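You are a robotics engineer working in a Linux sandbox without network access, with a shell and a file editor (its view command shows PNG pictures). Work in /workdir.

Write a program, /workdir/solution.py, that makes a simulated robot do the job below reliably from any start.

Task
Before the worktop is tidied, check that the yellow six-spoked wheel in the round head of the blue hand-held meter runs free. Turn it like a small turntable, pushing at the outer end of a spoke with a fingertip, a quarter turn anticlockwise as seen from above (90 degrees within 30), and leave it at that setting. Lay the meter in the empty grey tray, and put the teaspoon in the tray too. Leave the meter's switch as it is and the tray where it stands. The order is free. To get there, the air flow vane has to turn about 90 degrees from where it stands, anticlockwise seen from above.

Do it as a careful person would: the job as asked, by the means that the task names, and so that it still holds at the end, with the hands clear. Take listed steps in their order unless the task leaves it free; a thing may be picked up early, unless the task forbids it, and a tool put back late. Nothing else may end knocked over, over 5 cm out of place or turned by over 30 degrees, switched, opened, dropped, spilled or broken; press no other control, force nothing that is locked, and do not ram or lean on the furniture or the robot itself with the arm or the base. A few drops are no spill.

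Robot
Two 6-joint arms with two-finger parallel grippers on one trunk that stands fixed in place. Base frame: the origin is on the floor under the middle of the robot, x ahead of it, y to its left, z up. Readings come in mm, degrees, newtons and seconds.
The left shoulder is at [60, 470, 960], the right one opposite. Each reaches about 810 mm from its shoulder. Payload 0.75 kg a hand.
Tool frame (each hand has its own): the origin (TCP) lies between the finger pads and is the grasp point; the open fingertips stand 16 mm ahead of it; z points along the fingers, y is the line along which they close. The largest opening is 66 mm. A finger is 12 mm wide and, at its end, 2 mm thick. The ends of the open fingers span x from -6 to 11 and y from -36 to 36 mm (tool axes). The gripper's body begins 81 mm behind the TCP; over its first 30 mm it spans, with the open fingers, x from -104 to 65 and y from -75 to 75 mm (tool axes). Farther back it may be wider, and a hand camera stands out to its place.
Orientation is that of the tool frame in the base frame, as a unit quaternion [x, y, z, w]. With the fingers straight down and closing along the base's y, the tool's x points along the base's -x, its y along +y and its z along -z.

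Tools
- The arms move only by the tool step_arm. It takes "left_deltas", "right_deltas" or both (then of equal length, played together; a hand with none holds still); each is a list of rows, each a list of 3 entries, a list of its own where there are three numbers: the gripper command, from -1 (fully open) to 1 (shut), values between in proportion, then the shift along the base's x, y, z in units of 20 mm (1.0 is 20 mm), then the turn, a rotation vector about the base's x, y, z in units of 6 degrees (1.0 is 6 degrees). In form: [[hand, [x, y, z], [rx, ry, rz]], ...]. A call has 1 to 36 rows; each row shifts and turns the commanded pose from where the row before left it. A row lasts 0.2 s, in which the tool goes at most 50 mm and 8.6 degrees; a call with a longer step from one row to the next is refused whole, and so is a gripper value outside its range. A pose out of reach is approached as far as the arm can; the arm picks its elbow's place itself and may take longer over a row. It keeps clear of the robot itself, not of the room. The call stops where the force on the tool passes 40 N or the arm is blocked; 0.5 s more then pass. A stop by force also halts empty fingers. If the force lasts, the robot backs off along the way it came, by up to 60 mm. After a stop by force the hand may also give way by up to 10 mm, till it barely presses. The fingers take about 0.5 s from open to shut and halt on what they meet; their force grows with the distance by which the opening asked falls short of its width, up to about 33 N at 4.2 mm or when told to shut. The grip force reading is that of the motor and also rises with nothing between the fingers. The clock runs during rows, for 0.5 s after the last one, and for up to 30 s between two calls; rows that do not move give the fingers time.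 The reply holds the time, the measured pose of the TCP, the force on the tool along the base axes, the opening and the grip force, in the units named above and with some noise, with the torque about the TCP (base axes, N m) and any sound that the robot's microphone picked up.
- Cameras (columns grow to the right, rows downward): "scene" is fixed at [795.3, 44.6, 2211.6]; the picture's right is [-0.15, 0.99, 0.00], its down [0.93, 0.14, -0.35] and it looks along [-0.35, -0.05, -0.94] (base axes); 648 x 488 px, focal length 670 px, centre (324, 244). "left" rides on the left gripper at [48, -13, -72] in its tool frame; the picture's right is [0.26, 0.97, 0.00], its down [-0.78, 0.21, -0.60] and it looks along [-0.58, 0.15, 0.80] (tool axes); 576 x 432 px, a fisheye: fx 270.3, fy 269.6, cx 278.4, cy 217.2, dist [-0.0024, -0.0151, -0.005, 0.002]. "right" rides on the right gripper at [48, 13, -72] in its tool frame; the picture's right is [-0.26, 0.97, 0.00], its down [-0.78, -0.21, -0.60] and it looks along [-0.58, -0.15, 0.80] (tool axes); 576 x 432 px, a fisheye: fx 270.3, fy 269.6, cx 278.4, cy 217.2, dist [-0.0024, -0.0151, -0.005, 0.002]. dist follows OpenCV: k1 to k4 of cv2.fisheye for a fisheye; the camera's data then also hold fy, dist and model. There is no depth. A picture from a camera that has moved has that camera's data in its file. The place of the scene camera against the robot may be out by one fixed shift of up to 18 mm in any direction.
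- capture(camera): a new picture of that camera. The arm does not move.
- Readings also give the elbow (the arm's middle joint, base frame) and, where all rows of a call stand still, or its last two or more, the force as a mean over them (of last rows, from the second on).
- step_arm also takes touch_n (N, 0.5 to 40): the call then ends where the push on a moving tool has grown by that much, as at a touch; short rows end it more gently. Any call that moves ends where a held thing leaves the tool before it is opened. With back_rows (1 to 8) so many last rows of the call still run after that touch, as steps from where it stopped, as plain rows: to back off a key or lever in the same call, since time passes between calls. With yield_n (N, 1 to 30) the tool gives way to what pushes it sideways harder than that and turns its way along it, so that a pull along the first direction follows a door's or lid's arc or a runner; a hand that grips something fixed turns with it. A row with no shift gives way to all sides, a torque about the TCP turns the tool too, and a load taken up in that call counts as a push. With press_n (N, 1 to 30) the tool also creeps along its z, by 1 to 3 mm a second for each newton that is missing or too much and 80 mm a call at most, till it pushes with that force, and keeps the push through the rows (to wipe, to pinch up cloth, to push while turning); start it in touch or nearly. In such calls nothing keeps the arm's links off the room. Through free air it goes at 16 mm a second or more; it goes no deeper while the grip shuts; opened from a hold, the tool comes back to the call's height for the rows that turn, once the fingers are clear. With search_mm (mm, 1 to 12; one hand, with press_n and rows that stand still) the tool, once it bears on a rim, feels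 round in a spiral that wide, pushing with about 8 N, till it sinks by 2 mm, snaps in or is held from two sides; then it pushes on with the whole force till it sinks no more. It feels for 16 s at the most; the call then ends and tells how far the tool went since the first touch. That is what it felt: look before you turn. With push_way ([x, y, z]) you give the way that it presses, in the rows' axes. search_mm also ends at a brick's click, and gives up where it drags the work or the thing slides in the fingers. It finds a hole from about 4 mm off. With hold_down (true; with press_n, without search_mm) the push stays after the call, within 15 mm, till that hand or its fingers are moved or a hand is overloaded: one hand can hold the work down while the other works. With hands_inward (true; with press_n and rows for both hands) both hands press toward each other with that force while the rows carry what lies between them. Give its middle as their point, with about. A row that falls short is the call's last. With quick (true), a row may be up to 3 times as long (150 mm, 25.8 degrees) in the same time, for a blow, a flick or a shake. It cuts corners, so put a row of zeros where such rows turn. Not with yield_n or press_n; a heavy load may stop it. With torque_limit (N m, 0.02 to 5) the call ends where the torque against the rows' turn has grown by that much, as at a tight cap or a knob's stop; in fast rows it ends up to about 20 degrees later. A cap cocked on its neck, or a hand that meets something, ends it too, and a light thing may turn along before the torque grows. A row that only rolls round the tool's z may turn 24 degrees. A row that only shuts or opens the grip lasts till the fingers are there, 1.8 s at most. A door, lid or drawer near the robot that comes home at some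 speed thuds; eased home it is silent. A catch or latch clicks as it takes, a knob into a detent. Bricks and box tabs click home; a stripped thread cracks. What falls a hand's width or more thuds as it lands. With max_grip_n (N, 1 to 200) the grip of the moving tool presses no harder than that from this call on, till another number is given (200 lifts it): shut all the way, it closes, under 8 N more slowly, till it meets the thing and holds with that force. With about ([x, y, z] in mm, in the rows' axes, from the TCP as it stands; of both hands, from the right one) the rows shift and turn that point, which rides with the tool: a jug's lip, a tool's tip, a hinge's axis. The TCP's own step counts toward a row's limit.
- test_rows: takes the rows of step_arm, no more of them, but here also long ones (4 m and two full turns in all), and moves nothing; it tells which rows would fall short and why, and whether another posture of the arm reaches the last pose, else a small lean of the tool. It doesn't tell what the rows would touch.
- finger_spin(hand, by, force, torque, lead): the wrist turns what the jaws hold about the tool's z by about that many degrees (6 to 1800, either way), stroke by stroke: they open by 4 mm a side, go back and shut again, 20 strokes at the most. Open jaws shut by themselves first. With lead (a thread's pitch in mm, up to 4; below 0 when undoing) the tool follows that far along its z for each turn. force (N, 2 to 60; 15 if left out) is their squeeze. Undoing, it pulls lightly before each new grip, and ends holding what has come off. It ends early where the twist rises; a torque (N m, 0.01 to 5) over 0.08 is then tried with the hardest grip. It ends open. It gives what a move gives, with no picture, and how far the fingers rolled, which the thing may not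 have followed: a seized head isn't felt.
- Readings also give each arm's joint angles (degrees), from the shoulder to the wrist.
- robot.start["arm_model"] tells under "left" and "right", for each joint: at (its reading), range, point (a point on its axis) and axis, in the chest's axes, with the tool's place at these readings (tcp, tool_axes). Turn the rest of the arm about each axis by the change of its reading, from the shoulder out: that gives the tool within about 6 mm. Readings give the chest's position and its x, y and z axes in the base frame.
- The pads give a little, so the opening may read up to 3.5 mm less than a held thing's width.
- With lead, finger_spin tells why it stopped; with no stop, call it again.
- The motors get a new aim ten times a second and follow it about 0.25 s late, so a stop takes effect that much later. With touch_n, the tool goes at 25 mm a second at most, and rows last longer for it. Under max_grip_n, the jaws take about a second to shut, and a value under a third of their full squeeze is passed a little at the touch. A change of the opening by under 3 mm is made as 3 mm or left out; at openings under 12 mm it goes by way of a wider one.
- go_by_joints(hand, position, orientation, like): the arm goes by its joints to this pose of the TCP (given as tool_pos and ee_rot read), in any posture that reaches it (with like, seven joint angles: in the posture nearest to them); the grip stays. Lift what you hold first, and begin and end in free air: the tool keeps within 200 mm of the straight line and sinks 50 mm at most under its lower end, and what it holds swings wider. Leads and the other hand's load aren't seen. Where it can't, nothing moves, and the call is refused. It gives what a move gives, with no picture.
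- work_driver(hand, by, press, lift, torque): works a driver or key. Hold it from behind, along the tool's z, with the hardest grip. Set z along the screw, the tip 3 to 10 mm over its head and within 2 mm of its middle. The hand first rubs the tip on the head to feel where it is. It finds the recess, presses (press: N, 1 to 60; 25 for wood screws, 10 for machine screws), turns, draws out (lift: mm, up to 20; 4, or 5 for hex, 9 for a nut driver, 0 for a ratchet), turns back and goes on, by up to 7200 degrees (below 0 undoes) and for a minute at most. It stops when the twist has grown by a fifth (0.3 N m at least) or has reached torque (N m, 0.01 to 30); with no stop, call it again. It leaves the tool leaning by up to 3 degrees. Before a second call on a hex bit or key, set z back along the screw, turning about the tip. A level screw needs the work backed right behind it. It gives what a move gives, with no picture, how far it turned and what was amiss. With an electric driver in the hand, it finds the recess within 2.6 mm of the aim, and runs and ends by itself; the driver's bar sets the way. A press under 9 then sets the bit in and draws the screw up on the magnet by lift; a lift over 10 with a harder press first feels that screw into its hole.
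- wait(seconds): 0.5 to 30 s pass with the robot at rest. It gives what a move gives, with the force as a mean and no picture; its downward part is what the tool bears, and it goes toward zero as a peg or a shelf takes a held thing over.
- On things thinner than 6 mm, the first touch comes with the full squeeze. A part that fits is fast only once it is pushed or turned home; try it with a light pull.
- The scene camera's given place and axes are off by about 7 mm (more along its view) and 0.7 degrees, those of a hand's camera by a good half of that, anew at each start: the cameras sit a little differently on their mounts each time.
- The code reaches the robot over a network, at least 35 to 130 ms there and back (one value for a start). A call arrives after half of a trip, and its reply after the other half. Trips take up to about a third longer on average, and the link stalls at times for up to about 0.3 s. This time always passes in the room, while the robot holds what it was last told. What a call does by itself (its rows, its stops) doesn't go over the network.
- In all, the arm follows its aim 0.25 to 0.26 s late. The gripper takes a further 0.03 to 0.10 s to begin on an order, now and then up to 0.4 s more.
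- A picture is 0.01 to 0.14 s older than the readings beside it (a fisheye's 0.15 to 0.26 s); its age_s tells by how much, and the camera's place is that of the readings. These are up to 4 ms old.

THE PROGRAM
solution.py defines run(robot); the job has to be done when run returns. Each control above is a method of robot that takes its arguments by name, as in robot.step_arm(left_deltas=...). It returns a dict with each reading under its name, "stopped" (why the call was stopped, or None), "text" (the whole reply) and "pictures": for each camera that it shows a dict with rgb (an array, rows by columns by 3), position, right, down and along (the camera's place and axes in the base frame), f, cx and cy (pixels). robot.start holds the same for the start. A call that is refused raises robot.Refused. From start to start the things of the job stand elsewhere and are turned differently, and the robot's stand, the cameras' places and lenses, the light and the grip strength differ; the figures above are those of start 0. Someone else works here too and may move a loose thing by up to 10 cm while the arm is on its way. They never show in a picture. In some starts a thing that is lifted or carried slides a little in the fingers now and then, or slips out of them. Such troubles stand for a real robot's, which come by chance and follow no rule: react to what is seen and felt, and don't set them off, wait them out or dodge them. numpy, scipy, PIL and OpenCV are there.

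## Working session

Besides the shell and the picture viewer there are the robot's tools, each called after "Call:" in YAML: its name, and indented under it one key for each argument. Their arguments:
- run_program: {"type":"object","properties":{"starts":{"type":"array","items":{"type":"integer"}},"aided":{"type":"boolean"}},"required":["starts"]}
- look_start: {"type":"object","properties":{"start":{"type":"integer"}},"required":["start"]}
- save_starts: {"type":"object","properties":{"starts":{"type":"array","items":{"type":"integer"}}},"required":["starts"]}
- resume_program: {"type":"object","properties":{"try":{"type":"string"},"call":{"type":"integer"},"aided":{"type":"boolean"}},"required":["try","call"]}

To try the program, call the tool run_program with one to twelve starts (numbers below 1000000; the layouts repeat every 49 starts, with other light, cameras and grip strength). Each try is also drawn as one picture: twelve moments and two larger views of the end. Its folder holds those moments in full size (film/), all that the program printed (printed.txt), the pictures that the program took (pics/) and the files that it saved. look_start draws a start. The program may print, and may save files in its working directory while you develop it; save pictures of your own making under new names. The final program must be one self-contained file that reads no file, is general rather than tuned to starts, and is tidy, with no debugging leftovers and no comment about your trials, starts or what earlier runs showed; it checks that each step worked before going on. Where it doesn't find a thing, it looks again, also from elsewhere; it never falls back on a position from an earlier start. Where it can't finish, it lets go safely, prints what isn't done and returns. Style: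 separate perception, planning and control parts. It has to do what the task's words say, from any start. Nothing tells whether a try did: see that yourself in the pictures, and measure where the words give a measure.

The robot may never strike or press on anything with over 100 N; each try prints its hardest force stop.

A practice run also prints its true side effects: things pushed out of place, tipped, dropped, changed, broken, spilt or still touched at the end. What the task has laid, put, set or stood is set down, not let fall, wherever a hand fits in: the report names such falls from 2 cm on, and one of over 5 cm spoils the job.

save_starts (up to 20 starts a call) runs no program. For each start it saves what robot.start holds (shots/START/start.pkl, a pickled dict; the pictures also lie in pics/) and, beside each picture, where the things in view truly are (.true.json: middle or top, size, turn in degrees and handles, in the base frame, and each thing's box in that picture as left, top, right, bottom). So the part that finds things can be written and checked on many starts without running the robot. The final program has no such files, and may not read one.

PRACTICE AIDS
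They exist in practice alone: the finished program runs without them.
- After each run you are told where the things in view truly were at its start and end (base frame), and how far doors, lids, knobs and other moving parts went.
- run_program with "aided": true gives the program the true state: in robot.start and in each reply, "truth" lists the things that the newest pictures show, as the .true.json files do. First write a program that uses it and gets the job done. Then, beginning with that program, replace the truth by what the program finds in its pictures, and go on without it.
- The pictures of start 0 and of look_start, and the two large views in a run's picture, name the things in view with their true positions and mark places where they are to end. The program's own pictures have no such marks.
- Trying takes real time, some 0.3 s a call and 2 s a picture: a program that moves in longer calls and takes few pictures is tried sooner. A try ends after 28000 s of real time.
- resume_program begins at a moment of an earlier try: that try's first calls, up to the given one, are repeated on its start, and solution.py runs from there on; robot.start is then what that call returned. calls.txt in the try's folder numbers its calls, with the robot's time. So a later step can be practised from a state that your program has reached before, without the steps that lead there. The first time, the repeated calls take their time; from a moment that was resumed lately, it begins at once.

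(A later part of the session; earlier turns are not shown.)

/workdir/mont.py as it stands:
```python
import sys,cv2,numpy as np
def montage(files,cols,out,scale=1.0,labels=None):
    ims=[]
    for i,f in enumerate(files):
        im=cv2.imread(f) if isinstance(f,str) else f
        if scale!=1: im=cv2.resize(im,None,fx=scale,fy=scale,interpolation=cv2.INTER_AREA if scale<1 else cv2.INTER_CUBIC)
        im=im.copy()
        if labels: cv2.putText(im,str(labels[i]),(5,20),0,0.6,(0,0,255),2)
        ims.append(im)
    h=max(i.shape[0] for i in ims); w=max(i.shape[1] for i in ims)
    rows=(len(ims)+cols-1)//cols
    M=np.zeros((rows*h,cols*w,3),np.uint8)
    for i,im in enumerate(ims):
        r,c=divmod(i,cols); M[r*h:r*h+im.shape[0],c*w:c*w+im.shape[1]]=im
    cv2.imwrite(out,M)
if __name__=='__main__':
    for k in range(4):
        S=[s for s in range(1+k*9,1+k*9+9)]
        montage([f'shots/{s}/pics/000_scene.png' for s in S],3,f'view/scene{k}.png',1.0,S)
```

Call:
run_program:
  starts: [0]
  aided: true

```text
start 0: the program ran to its end; ended at 55 s after 40 calls; force stops 0; side effects: none; picture: runs/004_start0/film.png
truly, at the start (base frame, mm): air flow vane middle [376.0, 311.0, 925.0], turned to -0.0 degrees (shut 0.0, open 360.0); air flow meter middle [437.0, 310.0, 929.0], turned 89.0 degrees; door kit tray top [468.0, -114.0, 918.0], turned 180.0 degrees; teaspoon middle [515.0, -346.0, 922.0], turned 102.0 degrees; door kit tray middle [468.0, -114.0, 935.0], turned 180.0 degrees; air flow meter switch middle [497.0, 308.0, 956.0], turned to -0.0 degrees (shut 0.0, open 50.0); oak knob middle [655.0, 310.0, 929.0], turned -90.0 degrees; first wood screw middle [700.0, 210.0, 973.0], slid to -0.0 (shut 0.0, open 20.0);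 second wood screw middle [700.0, 110.0, 973.0], slid to -0.0 (shut 0.0, open 20.0); fixing rail middle [700.0, 110.0, 938.0], turned -90.0 degrees
truly, at the end (base frame, mm): air flow vane middle [376.0, 311.0, 925.0], turned to -0.0 degrees (shut 0.0, open 360.0); air flow meter middle [437.0, 310.0, 929.0], turned 89.0 degrees; door kit tray top [468.0, -114.0, 918.0], turned 180.0 degrees; teaspoon middle [515.0, -346.0, 922.0], turned 102.0 degrees; air flow meter switch middle [497.0, 308.0, 956.0], turned to -0.0 degrees (shut 0.0, open 50.0); door kit tray middle [468.0, -114.0, 935.0], turned 180.0 degrees; second wood screw middle [700.0, 110.0, 973.0], slid to -0.0 (shut 0.0, open 20.0); third wood screw middle [700.0, 10.0, 953.0], slid to 20.5 (shut 0.0, open 20.0); first wood screw middle [700.0, 210.0, 973.0], slid to -0.0 (shut 0.0, open 20.0); fixing rail middle [700.0, 110.0, 938.0], turned -90.0 degrees; oak knob middle [655.0, 310.0, 929.0], turned -90.0 degrees
truly, parts that move: air flow vane turns from 0 (shut) to 360 (open) degrees: -0 at the start, -0 to -0 on the way, -0 at the end; air flow meter switch turns from 0 (shut) to 50 (open) degrees: -0 at the start, -0 to -0 on the way, -0 at the end; first wood screw slides from 0 (shut) to 20 (open) mm: -0 at the start, -0 to -0 on the way, -0 at the end; second wood screw slides from 0 (shut) to 20 (open) mm: -0 at the start, -0 to -0 on the way, -0 at the end; first panel cam turns from 0 (shut) to 180 (open) degrees: 0 at the start, 0 to 0 on the way, 0 at the end; third wood screw slides from 0 (shut) to 20 (open) mm: 20.5 at the start, 20.5 to 20.5 on the way, 20.5 at the end; first standing dowel slides from 0 (shut) to 11 (open) mm: 0 at the start, 0 to 0 on the way, 0 at the end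; second panel cam turns from 0 (shut) to 180 (open) degrees: 0 at the start, 0 to 0 on the way, 0 at the end
go [ 438. -114. 1100.] err [-36.    8.2   3.4] rot [ 0.2  0.  -0.3] F [-3.8, -3.7, -0.8] gap 66.0 None 1.6
go [ 515. -346. 1050.] err [-31.9   9.7  -8.6] rot [ 0.1  1.9 -0.2] F [21.5, 6.6, 7.6] gap 66.0 None 4.6
go [ 515. -346. 1000.] err [-34.3   7.5  -4.6] rot [-0.9  0.9  0.3] F [14.5, 6.0, 4.0] gap 66.0 None 7.6
go [ 515. -346.  960.] err [-35.5   7.2   3.4] rot [-0.7 -0.2 -0.2] F [8.9, 1.6, 4.8] gap 66.0 None 9.1
go [ 515. -346. 1000.] err [-36.2   7.4  -6.7] rot [0.2 1.7 0. ] F [4.1, 1.3, -2.1] gap 66.0 None 12.1
go [ 515. -346. 1000.] err [-36.1   6.    2.3] rot [ 0.   2.  -0.2] F [-14.8, -4.6, -5.2] gap 66.0 None 15.7
go [ 515. -346.  960.] err [-35.4   6.5   8.4] rot [ 0.3  1.5 -0.2] F [3.0, 0.7, 7.0] gap 66.0 None 17.1
go [ 400. -250. 1150.] err [-30.1   9.6  -6.2] rot [-0.2  1.1  0.2] F [-1.2, -2.2, -9.5] gap 66.0 None 20.8
go [ 400.  100. 1200.] err [-41.9  33.6 -38.1] rot [-0.1  0.2 -0.3] F [-13.7, 14.4, -14.6] gap 66.0 None 22.2
go [ 387. -100. 1140.] err [-29.9  10.   -7.9] rot [-1.8  1.6 -0.9] F [15.1, 6.5, -0.7] gap 66.0 None 26.1
go [ 387.   55. 1140.] err [-35.3   6.   -0.1] rot [-1.4  0.5 -1.1] F [-9.7, -13.7, -2.6] gap 66.0 None 28.3
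go [ 400.  100. 1200.] err [-38.6  31.7 -45. ] rot [ 0.5  0.5 -0.1] F [-7.3, 5.6, -9.9] gap 0.0 None 30.6
go [ 400.  100. 1200.] err [-39.3  33.  -43.9] rot [0.2 1.  0.3] F [9.6, -11.8, 12.3] gap 0.0 None 32.9
go [ 400.  100. 1200.] err [-39.1  33.7 -46.1] rot [0.3 1.6 4. ] F [-6.9, 6.3, -8.2] gap 0.0 None 34.8
go [ 400.  100. 1200.] err [-37.3  32.5 -50.6] rot [0.6 1.8 3.9] F [15.4, -17.0, 13.8] gap 66.0 None 37.0
go [ 400.  100. 1200.] err [-35.9  32.6 -53.5] rot [1.3 0.6 3.6] F [4.5, -3.3, -1.9] gap 66.0 None 40.5
go [ 400.  100. 1200.] err [-41.4  37.6 -40.4] rot [ 1.4 -0.1  3.6] F [-9.0, 10.4, -9.3] gap 66.0 None 43.9
go [ 400.  100. 1200.] err [-40.4  36.4 -43.8] rot [1.8 0.2 3.6] F [7.6, -7.3, 9.4] gap 0.0 None 46.1
go [ 400.  100. 1200.] err [-40.6  36.3 -43.9] rot [1.8 0.2 3.6] F [-3.5, 3.3, -3.1] gap 16.0 None 48.0
go [ 400.  100. 1200.] err [-39.1  35.  -48.3] rot [2.3 0.3 3.6] F [-7.8, 8.5, -12.8] gap 33.0 None 50.1
go [ 400.  100. 1200.] err [-39.3  34.9 -48. ] rot [2.2 0.2 3.6] F [-7.0, 8.2, -11.6] gap 49.0 None 52.3
go [ 400.  100. 1200.] err [-39.   34.5 -49. ] rot [2.3 0.3 3.6] F [12.2, -13.1, 12.8] gap 66.0 None 54.3
```

```bash
cd /workdir; ls runs/004_start0 runs/004_start0/film; python3 -c "
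from mont import *
import pickle
L=pickle.load(open('runs/004_start0/log.pkl','rb'))
g=lambda x:(255*(x/255.)**0.7).astype(np.uint8)
montage([g(l['pic']['rgb'][...,::-1]) for l in L[:13] if l['cam']=='right'],4,'view/a.png',0.85,range(20))"
```

```text
runs/004_start0:
calls.txt
film
film.png
log.pkl
pics
printed.txt
solution.py

runs/004_start0/film:
00_0s.png
01_8s.png
02_16s.png
03_16s.png
04_21s.png
05_26s.png
06_33s.png
07_40s.png
08_46s.png
09_46s.png
10_52s.png
11_55s.png
```

View /workdir/view/a.png

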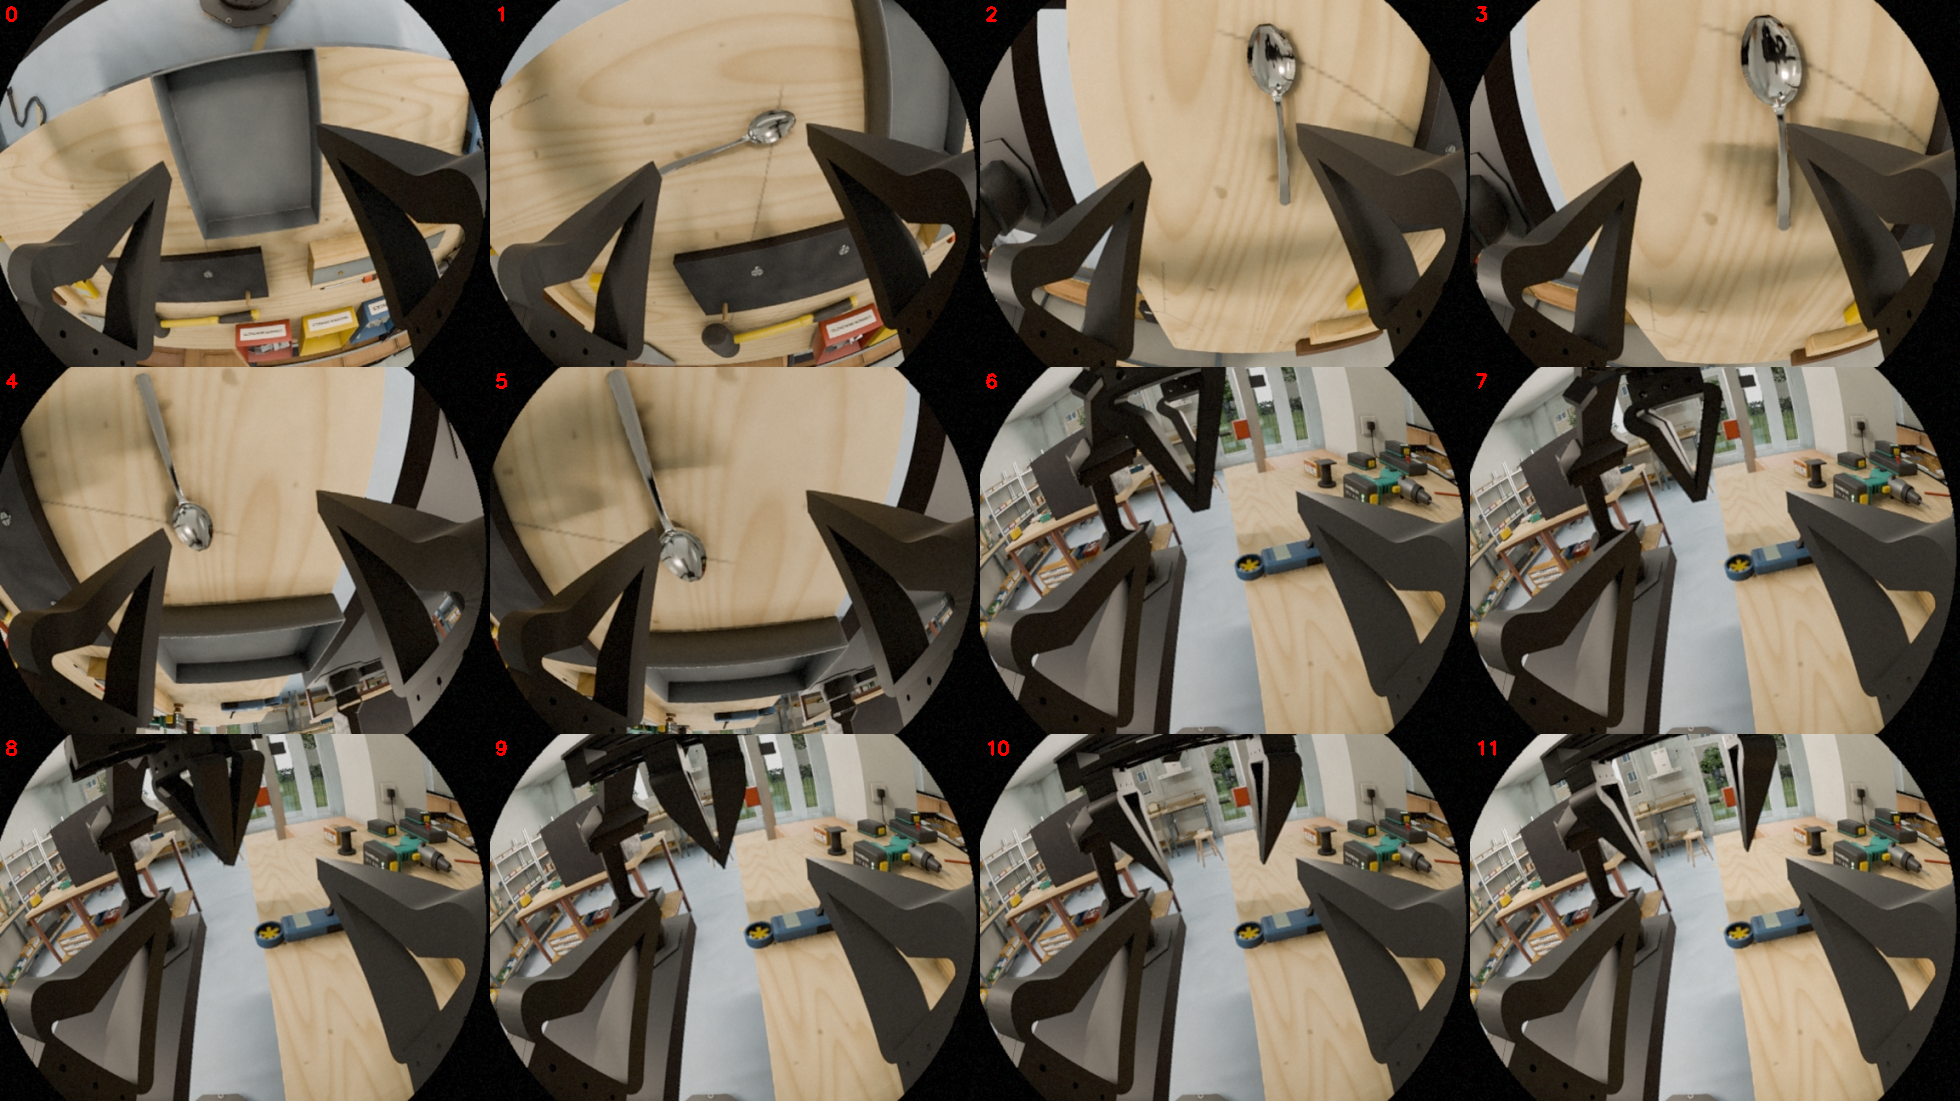

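View /workdir/runs/004_start0/film.png

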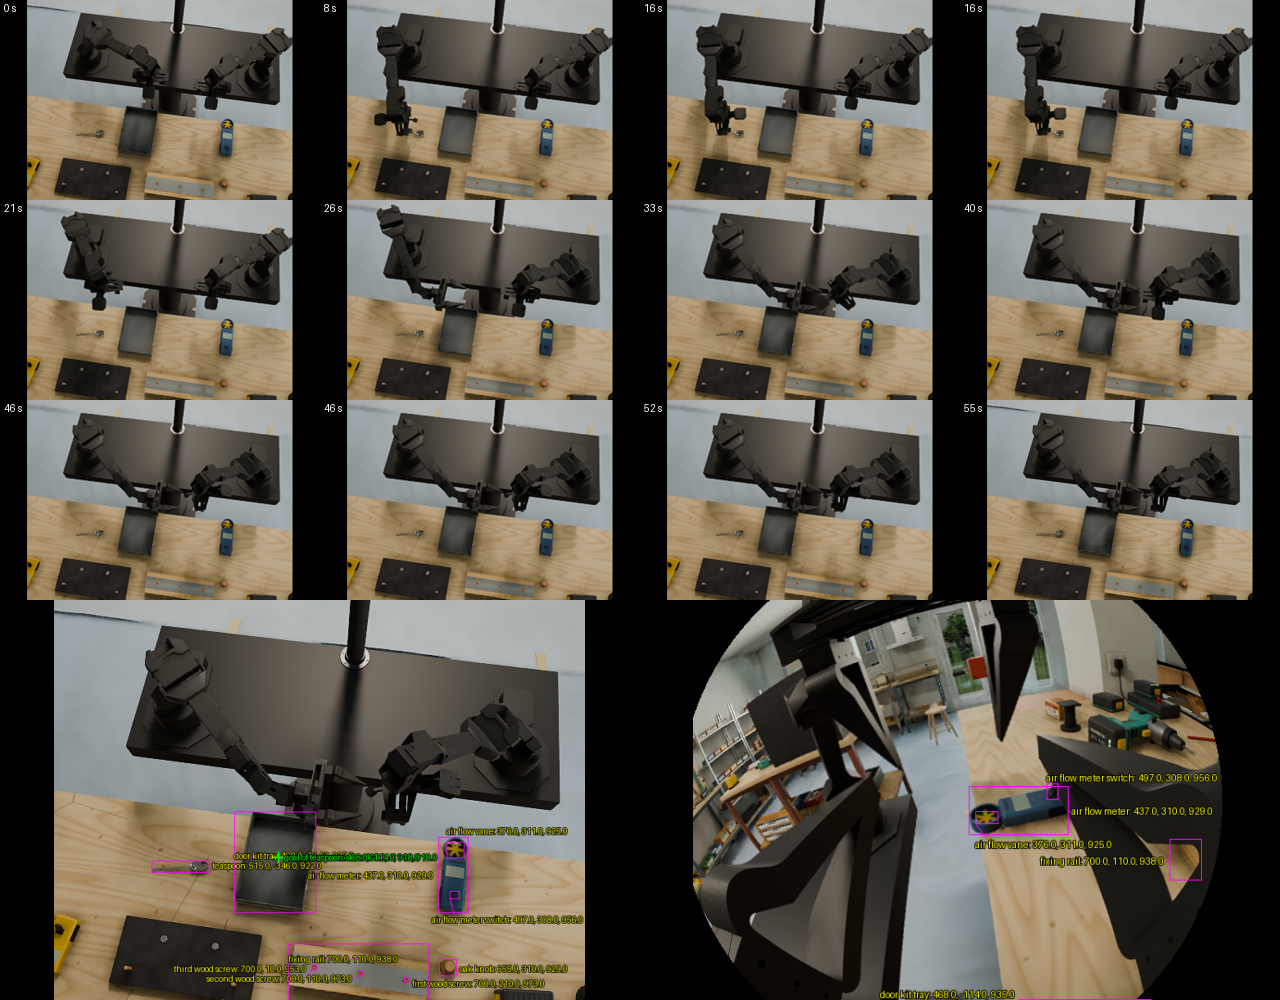

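```bash
cd /workdir; cat > cam.py <<'E'
import numpy as np, cv2
def project_cam(P,pic):
    P=np.asarray(P,float)
    if pic.get('model')=='fisheye':
        r=np.hypot(P[...,0],P[...,1]);th=np.arctan2(r,P[...,2]);k=pic['dist'];t2=th*th
        d=th*(1+t2*(k[0]+t2*(k[1]+t2*(k[2]+t2*k[3]))))/np.maximum(r,1e-9)
        return np.stack([pic['f']*P[...,0]*d+pic['cx'],pic['fy']*P[...,1]*d+pic['cy']],-1)
    return np.stack([pic['f']*P[...,0]/P[...,2]+pic['cx'],pic['f']*P[...,1]/P[...,2]+pic['cy']],-1)
def axes(pic): 
    A=np.array([pic['right'],pic['down'],pic['along']]);u,_,v=np.linalg.svd(A);return u@v
def project(P,pic): return project_cam((np.asarray(P,float)-pic['position'])@axes(pic).T,pic)
def rays_cam(uv,pic):
    uv=np.asarray(uv,float)
    x=(uv[...,0]-pic['cx'])/pic['f'];y=(uv[...,1]-pic['cy'])/pic.get('fy',pic['f'])
    if pic.get('model')=='fisheye':
        td=np.hypot(x,y);th=td.copy();k=pic['dist']
        for _ in range(10):
            t2=th*th;th=td/(1+t2*(k[0]+t2*(k[1]+t2*(k[2]+t2*k[3]))))
        s=np.sin(th)/np.maximum(td,1e-9)
        return np.stack([x*s,y*s,np.cos(th)],-1)
    v=np.stack([x,y,np.ones_like(x)],-1);return v/np.linalg.norm(v,axis=-1,keepdims=True)
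def plane_view(pic,o,ex,ey,nx,ny,s):
    X,Y=np.meshgrid(np.arange(nx)/s,np.arange(ny)/s)
    uv=project(o+X[...,None]*ex+Y[...,None]*ey,pic).astype(np.float32)
    return cv2.remap(pic['rgb'],uv[...,0],uv[...,1],cv2.INTER_CUBIC)
E
python3 -c "
from mont import *
from cam import *
from scipy.spatial.transform import Rotation as Rot
import pickle
L=pickle.load(open('runs/004_start0/log.pkl','rb'))
g=lambda x:(255*(x/255.)**0.5).astype(np.uint8)
LL=[l for l in L if l['cam']=='right'][6:]
out=[]
for i,ax in ((1,0),(3,1),(4,1)):
    l=LL[i]
    # left pose from next left reading
    p=np.array(l['read']['left_tool_pos']);R=Rot.from_quat(l['read']['left_ee_rot']).as_matrix()
    yaw={1:0,3:-86,4:-86}[i]
    R=(Rot.from_euler('z',yaw,degrees=True)*Rot.from_quat([0,1,0,0])).as_matrix()
    p=np.array([361,133,1154.])
    ex=R[:,ax];ez=R[:,2]
    im=g(plane_view(l['pic'],p-60*ex-80*ez,ex,ez,600,600,5))[...,::-1].copy()
    for k in range(0,600,50):
        cv2.line(im,(k,0),(k,600),(0,255,255),1);cv2.line(im,(0,k),(600,k),(0,255,255),1)
    out.append(im)
montage(out,3,'view/a.png',1)"
```

```text
(no output)
```

View /workdir/view/a.png

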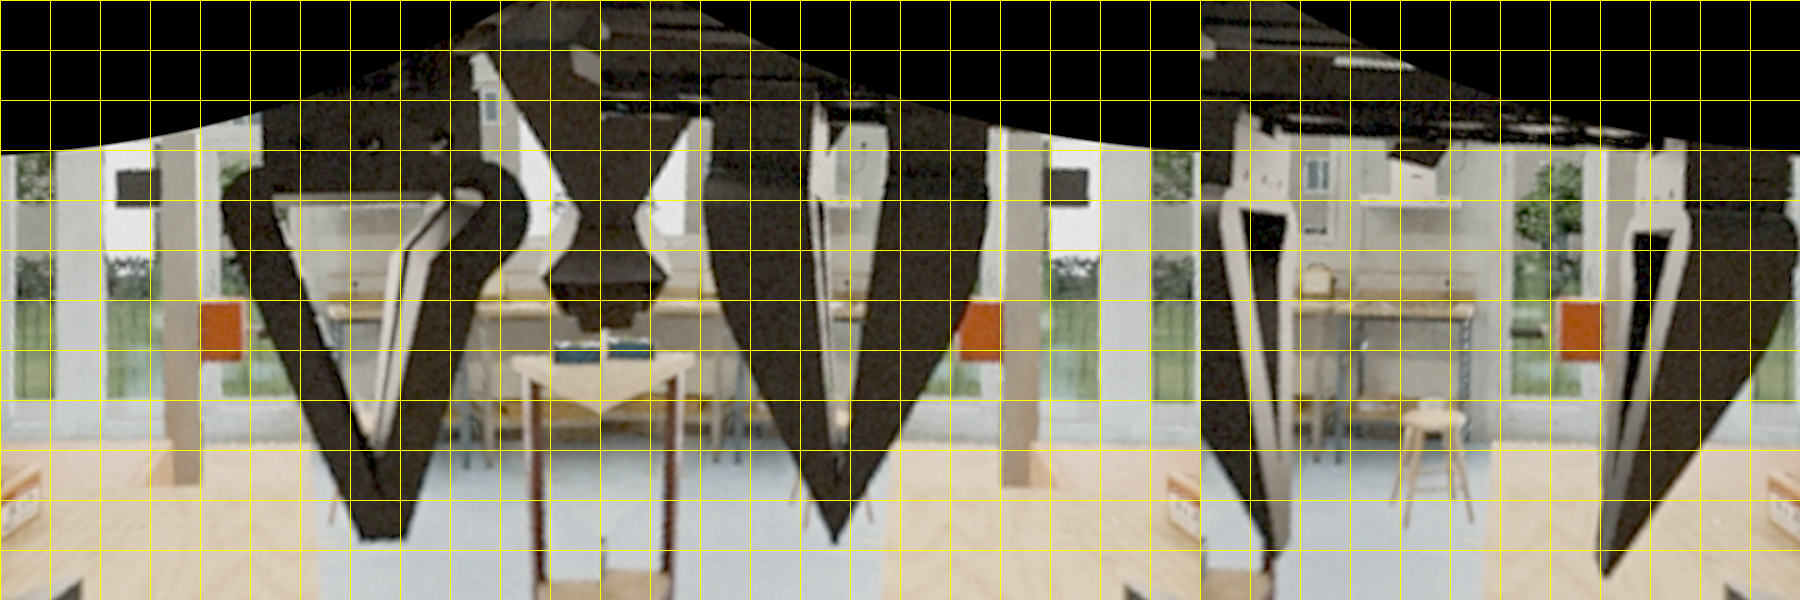

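```bash
cd /workdir; cat > geo1.py <<'E'
from mont import *
from cam import *
import json,glob
from scipy.optimize import least_squares
from scipy.spatial.transform import Rotation as Rot
from scipy.ndimage import map_coordinates as mc
def load(f):
    p=json.load(open(f[:-4]+'.json'));p={k:(np.array(v) if isinstance(v,list) else v) for k,v in p.items()}
    p['rgb']=cv2.imread(f)[...,::-1].copy();return p
if __name__=='__main__':
    P=[load(f'runs/003_start0/pics/{n}_left.png') for n in '002 004 006 029 032 035 037 011'.split()]
    out=[]
    for p in P:
        im=plane_view(p,np.array([330.,250,943]),np.array([1.,0,0]),np.array([0,1.,0]),660,360,3)
        out.append(im[::-1,:,::-1])
    montage(out,3,'view/a.png',1)
E
python3 geo1.py
```

```text
(no output)
```

View /workdir/view/a.png

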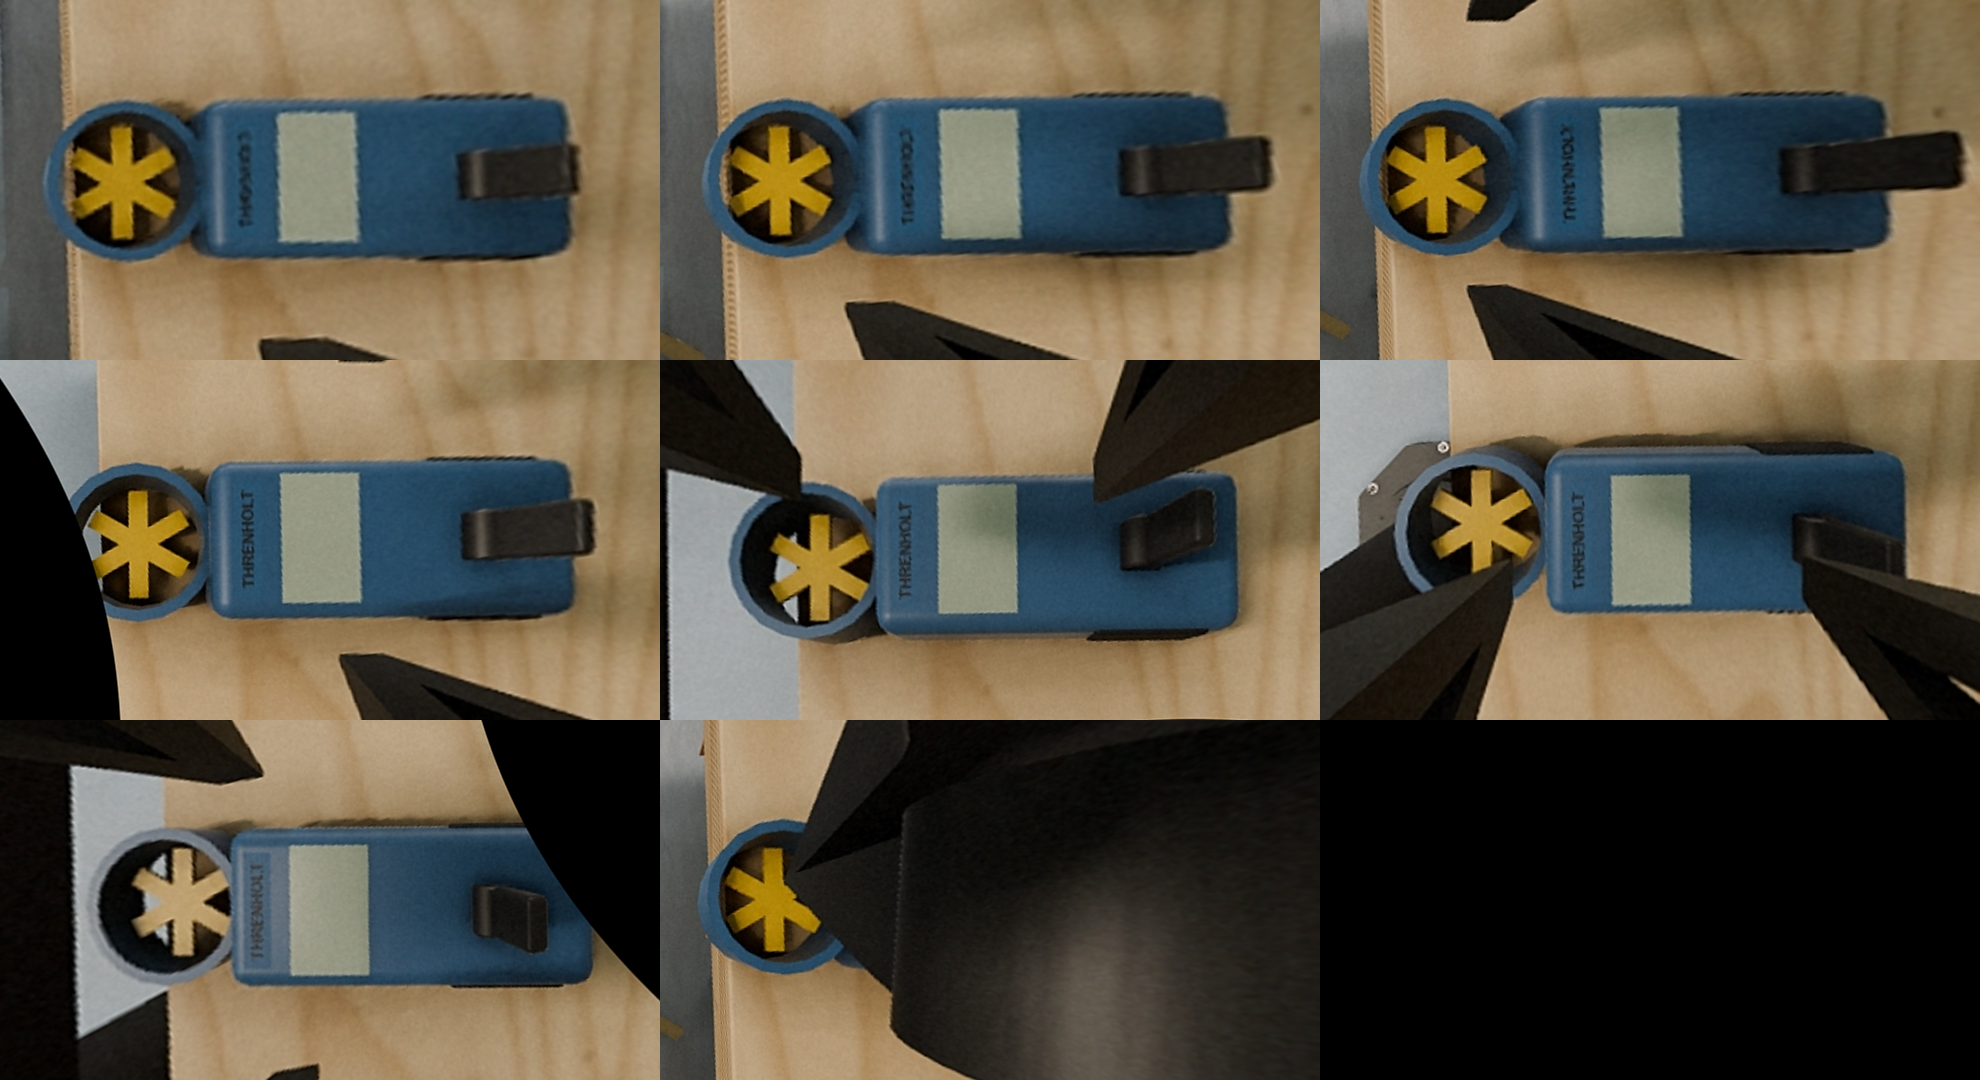

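```bash
cd /workdir; cat > geo2.py <<'E'
from geo1 import *
np.set_printoptions(precision=2,suppress=True)
P=[load(f'runs/003_start0/pics/{n}_left.png') for n in '002 004 006 029 032 035 037'.split()]
# geometry: disp u0,u1,hw ; wheel z,len,hw ; ring ri, ro, z
g0=np.array([-12.,14,22, 11,21.5,4, 24,28,21, 0.])
def model(g):
    pts=[];nr=[];kind=[]
    def seg(a,b,n,k,N):
        for t in (np.arange(N)+.5)/N*.8+.1: pts.append(np.array(a)*(1-t)+np.array(b)*t);nr.append(n);kind.append(k)
    u0,u1,hw=g[:3];z=28.3
    seg([u0,-hw,z],[u0,hw,z],[-1,0,0],0,12);seg([u1,-hw,z],[u1,hw,z],[1,0,0],0,12)
    seg([u0,hw,z],[u1,hw,z],[0,1,0],0,8);seg([u0,-hw,z],[u1,-hw,z],[0,-1,0],0,8)
    zw,L,w=g[3:6];c=np.array([61,0,zw])
    for k in range(6):
        a=np.radians(30+60*k+g[9]);e=np.array([np.cos(a),np.sin(a),0]);n=np.array([-e[1],e[0],0])
        for s in(1,-1): seg(c+9*e+s*w*n,c+L*e+s*w*n,s*n,1,5)
        seg(c+L*e-w*n,c+L*e+w*n,e,1,3)
    for a in np.radians(np.arange(0,360,7.5)):
        e=np.array([np.cos(a),np.sin(a),0]);c=np.array([61,0,g[8]])
        pts.append(c+g[6]*e);nr.append(-e);kind.append(2)
        pts.append(c+g[7]*e);nr.append(e);kind.append(3)
    return np.array(pts),np.array(nr,float),np.array(kind)
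Rm=Rot.from_euler('z',179,degrees=True).as_matrix();tm=np.array([437,310,915.])
def proj(X,x,p):
    W=Rot.from_rotvec(x[:3]).apply(X-[30,0,20])+[30,0,20]+x[3:]
    return project(W@Rm.T+tm,p)
def chans(p):
    f=cv2.GaussianBlur(p['rgb'].astype(np.float32),(0,0),0.6)
    return [f[...,0],(f[...,0]+f[...,1])/2,f[...,2],f[...,2]-f[...,0]]
xs=np.zeros((len(P),6));g=g0.copy()
# init from blob centres
for i,p in enumerate(P):
    hsv=cv2.cvtColor(p['rgb'],cv2.COLOR_RGB2HSV)
    X,N,K=model(g);C=chans(p)
    best=None
    G=[(cv2.Sobel(cv2.GaussianBlur(c,(0,0),1.2),cv2.CV_32F,1,0),cv2.Sobel(cv2.GaussianBlur(c,(0,0),1.2),cv2.CV_32F,0,1)) for c in C]
    for dx in np.arange(-12,12.1,1):
      for dy in np.arange(-12,12.1,1):
        x=np.array([0,0,0,dx,dy,0.]);uv=proj(X,x,p);n=proj(X+N*.1,x,p)-uv;n/=np.linalg.norm(n,axis=1)[:,None]
        s=0
        for k in range(3):
            m=K==k;s+=-np.clip(mc(G[k][0],uv[m].T[::-1],order=1)*n[m,0]+mc(G[k][1],uv[m].T[::-1],order=1)*n[m,1],-100,100).sum()
        if best is None or s>best[0]:best=(s,x)
    xs[i]=best[1]
for it,rng in enumerate([6,5,4,3,3,2,2,2]):
    X,N,K=model(g);T=[(lambda e:np.cross([0,0,1],e))(n) for n in N];T=np.array(T);obs=[]
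    for i,p in enumerate(P):
        C=chans(p);uv=proj(X,xs[i],p);t=proj(X+T*.1,xs[i],p)-uv;n=np.stack([t[:,1],-t[:,0]],1);n/=np.linalg.norm(n,axis=1)[:,None]
        n*=np.sign(((proj(X+N*.1,xs[i],p)-uv)*n).sum(1))[:,None]
        s=np.arange(-rng-.5,rng+.51,.25);Q=uv[:,None]+s[None,:,None]*n[:,None]
        prof=np.zeros(Q.shape[:2])
        for k in range(4): prof[K==k]=mc(C[k],Q[K==k][...,::-1].transpose(2,0,1),order=3)
        d=prof[:,:-4]-prof[:,4:];j=d.argmax(1);w=d.max(1)>10
        w&=(j>0)&(j<d.shape[1]-1)
        obs.append((uv+s[2:-2][j][:,None]*n,n,w))
    def res(v):
        gg=np.r_[v[:7],27.8,v[7:9]];X,_,_=model(gg);r=[]
        for i,p in enumerate(P):
            x=v[9+6*i:15+6*i];o,n,w=obs[i]
            r.append((((proj(X,x,p)-o)*n).sum(1))[w]);r.append(x*[10,10,10,.02,.02,.05])
        return np.concatenate(r)
    o=least_squares(res,np.r_[g[:7],g[8:],xs.ravel()],loss='cauchy',f_scale=.5)
    g=np.r_[o.x[:7],27.8,o.x[7:9]];xs=o.x[9:].reshape(-1,6)
    print(g,np.median(np.abs(o.fun)))
print(np.c_[np.degrees(xs[:,:3]),xs[:,3:]])
out=[]
X,N,K=model(g)
for i,p in enumerate(P[1:]):
    uv=proj(X,xs[i+1],p);c=uv.mean(0).astype(int);x0,y0=max(0,c[0]-100),max(0,c[1]-90)
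    im=cv2.resize(p['rgb'][y0:y0+200,x0:x0+200,::-1],None,fx=3,fy=3,interpolation=cv2.INTER_CUBIC)
    for q in uv: cv2.circle(im,tuple(np.round((q-[x0,y0]+.5)*3-.5).astype(int)),1,(0,0,255),-1)
    out.append(im)
montage(out,3,'view/a.png')
E
python3 geo2.py
```

```text
[-13.64  12.53  21.53  10.53  20.15   3.66  23.68  27.8   19.53   0.1 ] 0.15219209607961642
[-13.56  12.59  21.51  10.56  20.13   3.66  23.68  27.8   19.52   0.02] 0.17276578071007467
[-13.58  12.57  21.51  10.62  20.12   3.66  23.68  27.8   19.59   0.03] 0.2155703649327285
[-13.59  12.57  21.52  10.61  20.12   3.66  23.68  27.8   19.58   0.03] 0.22508692951022818
[-13.57  12.57  21.52  10.61  20.12   3.66  23.69  27.8   19.57   0.04] 0.22092488020965162
[-13.58  12.58  21.53  10.59  20.14   3.66  23.69  27.8   19.57   0.02] 0.21291510214052156
[-13.59  12.56  21.52  10.61  20.13   3.66  23.7   27.8   19.59   0.03] 0.21932813418040525
[-13.57  12.58  21.52  10.6   20.13   3.66  23.69  27.8   19.57   0.02] 0.22203075677203446
[[ 1.52  0.02  1.42  2.19  0.28  0.74]
 [ 1.33 -0.22  1.54  1.66 -0.73  0.7 ]
 [ 1.41 -0.47  1.56  1.45 -1.31  0.76]
 [ 1.27 -0.37  1.56  1.19  0.5   0.96]
 [ 1.35  0.38  1.61  1.62  4.4   0.17]
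 [ 0.17 -0.42  1.58 -2.54  0.71  0.59]
 [ 0.05  0.37  1.54 -2.53  4.18  0.48]]
```

View /workdir/view/a.png

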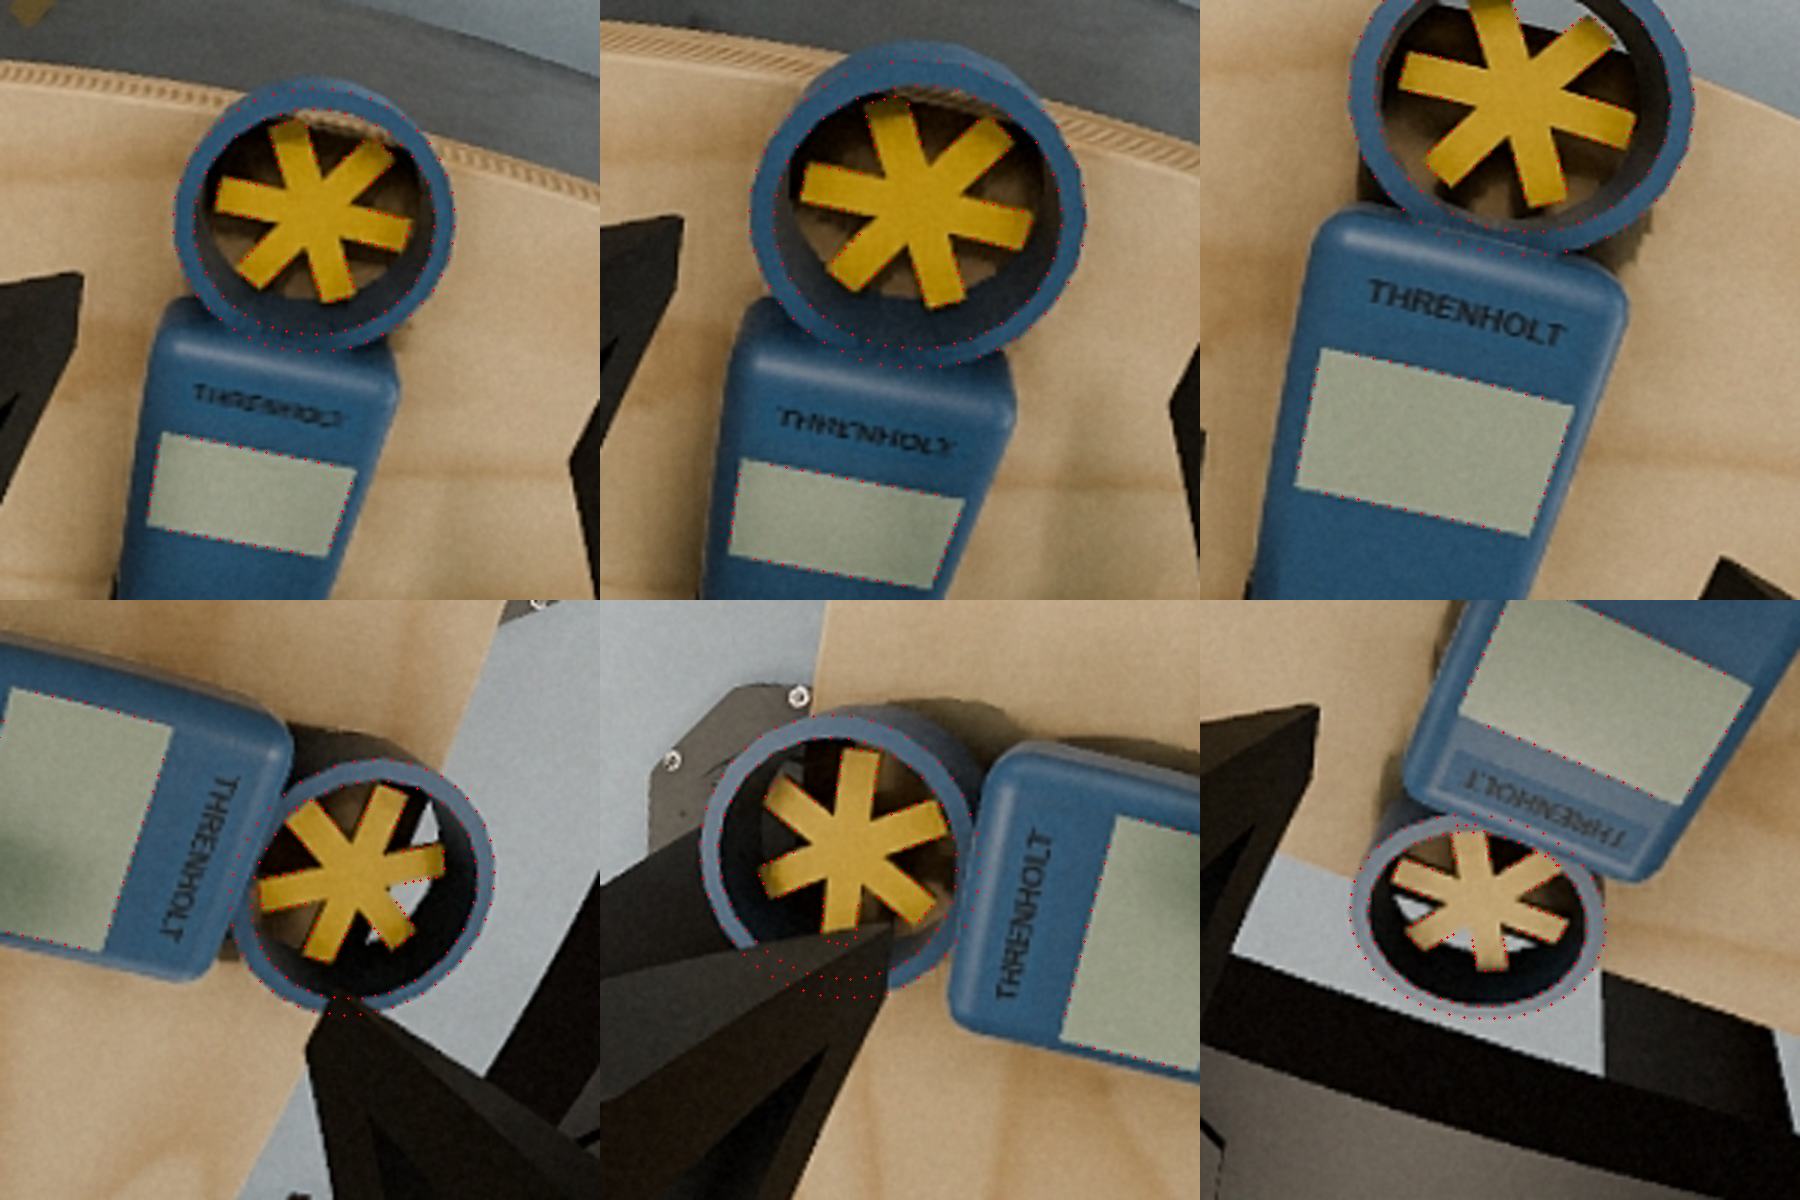

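```bash
cd /workdir; cat > tol.py <<'E'
import numpy as np, itertools
from scipy.spatial.transform import Rotation as Rot
np.set_printoptions(precision=1,suppress=True)
ZW=11.;ZR=20.;RR=23.4
def verts(closed):
    V=[]
    for h in (0,45):
        t=1+0.37*h
        for x,y in ((-4.9-.38*h,0),(4.9+.4*h,0),(4.9+.4*h,1),(-4.9-.38*h,1)):
            V.append([x,(t if y else (-t if closed else 0)),h])
    return np.array(V)
E=[(0,1),(1,2),(2,3),(3,0),(0,4),(1,5),(2,6),(3,7)]
def below(V,z):
    P=[v for v in V[:4] if v[2]<=z]
    for a,b in E:
        if (V[a,2]-z)*(V[b,2]-z)<0:
            t=(z-V[a,2])/(V[b,2]-V[a,2]);P.append(V[a]*(1-t)+V[b]*t)
    return np.array(P)[:,:2]
def radial_range(V,depth):
    # V lowest point at z=0, xy origin at lowest point; returns r range for which finger fits the gap, clears the ring and engages
    A=below(V,depth);B=below(V,depth+ZR-ZW)
    rs=np.arange(8,24,.2);ok=[];contact=[];slack=[]
    for r in rs:
        a=A+[r,0];b=B+[r,0]
        ring=np.hypot(*b.T).max()<RR
        rad=np.hypot(*a.T);ang=np.arctan2(a[:,1],a[:,0]);m=rad<20.3
        eng=rad.min()<18.5
        if not(ring and eng): ok.append(False);contact.append(0);slack.append(0);continue
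        half=np.arcsin(np.minimum(1,3.5/rad))
        mm=np.ones(len(a),bool)
        up=(ang+half)[mm].max();lo=(ang-half)[mm].min()
        s=np.degrees(np.pi/3-(up-lo));ok.append(s>2);contact.append(rad[(ang+half).argmax()]);slack.append(s)
    ok=np.array(ok)
    return (rs[ok].min(),rs[ok].max(),np.array(contact)[ok].mean(),np.array(slack)[ok].mean()) if ok.any() else (0,-9,0,0)
for closed in (True,False):
    res=[]
    for yaw in range(0,360,15):
      for lean in (0,10,20,30,40):
        for ld in ((180,) if lean==0 else (120,150,180,210,240)):
            R=Rot.from_rotvec(np.radians(lean)*np.array([-np.sin(np.radians(ld)),np.cos(np.radians(ld)),0]))*Rot.from_euler('z',yaw,degrees=True)
            V=R.apply(verts(closed));V=V-V[V[:,2].argmin()]*[0,0,1]
            V[:,:2]-=below(V,1.5).mean(0)
            a=radial_range(V,1.0);b=radial_range(V,4.0)
            res.append((min(a[1],b[1])-max(a[0],b[0]),yaw,lean,ld,*a,*b))
    res.sort(reverse=True)
    print('closed',closed)
    for L in (0,10,20,30,40):
        for r in [r for r in res if r[2]==L][:3]:print(np.array(r))
E
python3 tol.py
```

```text
closed True
[ -9 345   0 180   0  -9   0   0   0  -9   0   0]
[ -9 330   0 180   0  -9   0   0   0  -9   0   0]
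[ -9 315   0 180   0  -9   0   0   0  -9   0   0]
[ -9 345  10 120   0  -9   0   0   0  -9   0   0]
[ -9 330  10 240   0  -9   0   0   0  -9   0   0]
[ -9 315  10 240   0  -9   0   0   0  -9   0   0]
[ -9 315  20 240   0  -9   0   0   0  -9   0   0]
[ -9 300  20 210   0  -9   0   0   0  -9   0   0]
[ -9 225  20 120   0  -9   0   0   0  -9   0   0]
[  1.  315.   30.  180.   10.   16.2  13.4  14.9  15.2  16.2  14.6   3.9]
[  1.   45.   30.  180.   10.   16.2  14.2  14.9  15.2  16.2  21.9   3.9]
[  0.8 225.   30.  180.   10.   16.2  14.2  14.9  15.4  16.2  22.    3.9]
[ -9 345  40 240   0  -9   0   0   0  -9   0   0]
[ -9 330  40 240   0  -9   0   0   0  -9   0   0]
[ -9 315  40 240   0  -9   0   0   0  -9   0   0]
closed False
[ -9 330   0 180   0  -9   0   0   0  -9   0   0]
[ -9 315   0 180   0  -9   0   0   0  -9   0   0]
[ -9 300   0 180   0  -9   0   0   0  -9   0   0]
[  0.  150.   10.  180.   13.4  17.   11.5   9.9  16.6  16.6  11.5   2.3]
[  0.  150.   10.  150.   11.4  15.2  11.1  10.7  14.6  14.6  11.    2.7]
[  0.   30.   10.  210.   11.4  15.   15.8  10.4  14.4  14.4  20.9   2.3]
[  1.8 150.   20.  150.   10.   15.4  11.5  14.9  13.6  15.4  11.3   5.9]
[  1.8  30.   20.  210.   10.   15.4  13.6  15.   13.4  15.2  21.7   5.7]
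[  1.6 150.   20.  180.   10.   15.6  11.6  15.3  14.   15.6  11.3   6.9]
[  2.  330.   30.  210.   10.   15.4  11.6  14.4  13.2  15.2  11.3   6.2]
[  2.  330.   30.  180.    9.4  15.8  11.9  16.   13.8  15.8  12.1   6.1]
[  2.  210.   30.  150.   10.   15.6  14.9  14.7  13.4  15.4  21.6   6.6]
[  2.  330.   40.  210.    9.6  15.8  12.   16.9  13.8  15.8  11.7   7.9]
[  1.8 330.   40.  180.    9.4  16.2  12.4  17.9  14.4  16.2  12.    5.6]
[  1.8 210.   40.  150.    9.6  15.8  13.9  16.9  14.   15.8  10.2   8.1]
```

```bash
cd /workdir; python3 -c "
from mont import *
g=lambda x:(255*(x/255.)**0.5).astype(np.uint8)
ims=[cv2.imread('runs/003_start0/pics/029_left.png')[110:260,110:460]]+[cv2.imread(f'shots/{s}/pics/000_left.png')[110:260,110:460] for s in (1,9,12,20)]+[cv2.imread(f'shots/{s}/pics/000_right.png')[110:260,110:460] for s in (32,)]
montage([g(x) for x in ims],2,'view/a.png',2.6)"
```

```text
(no output)
```

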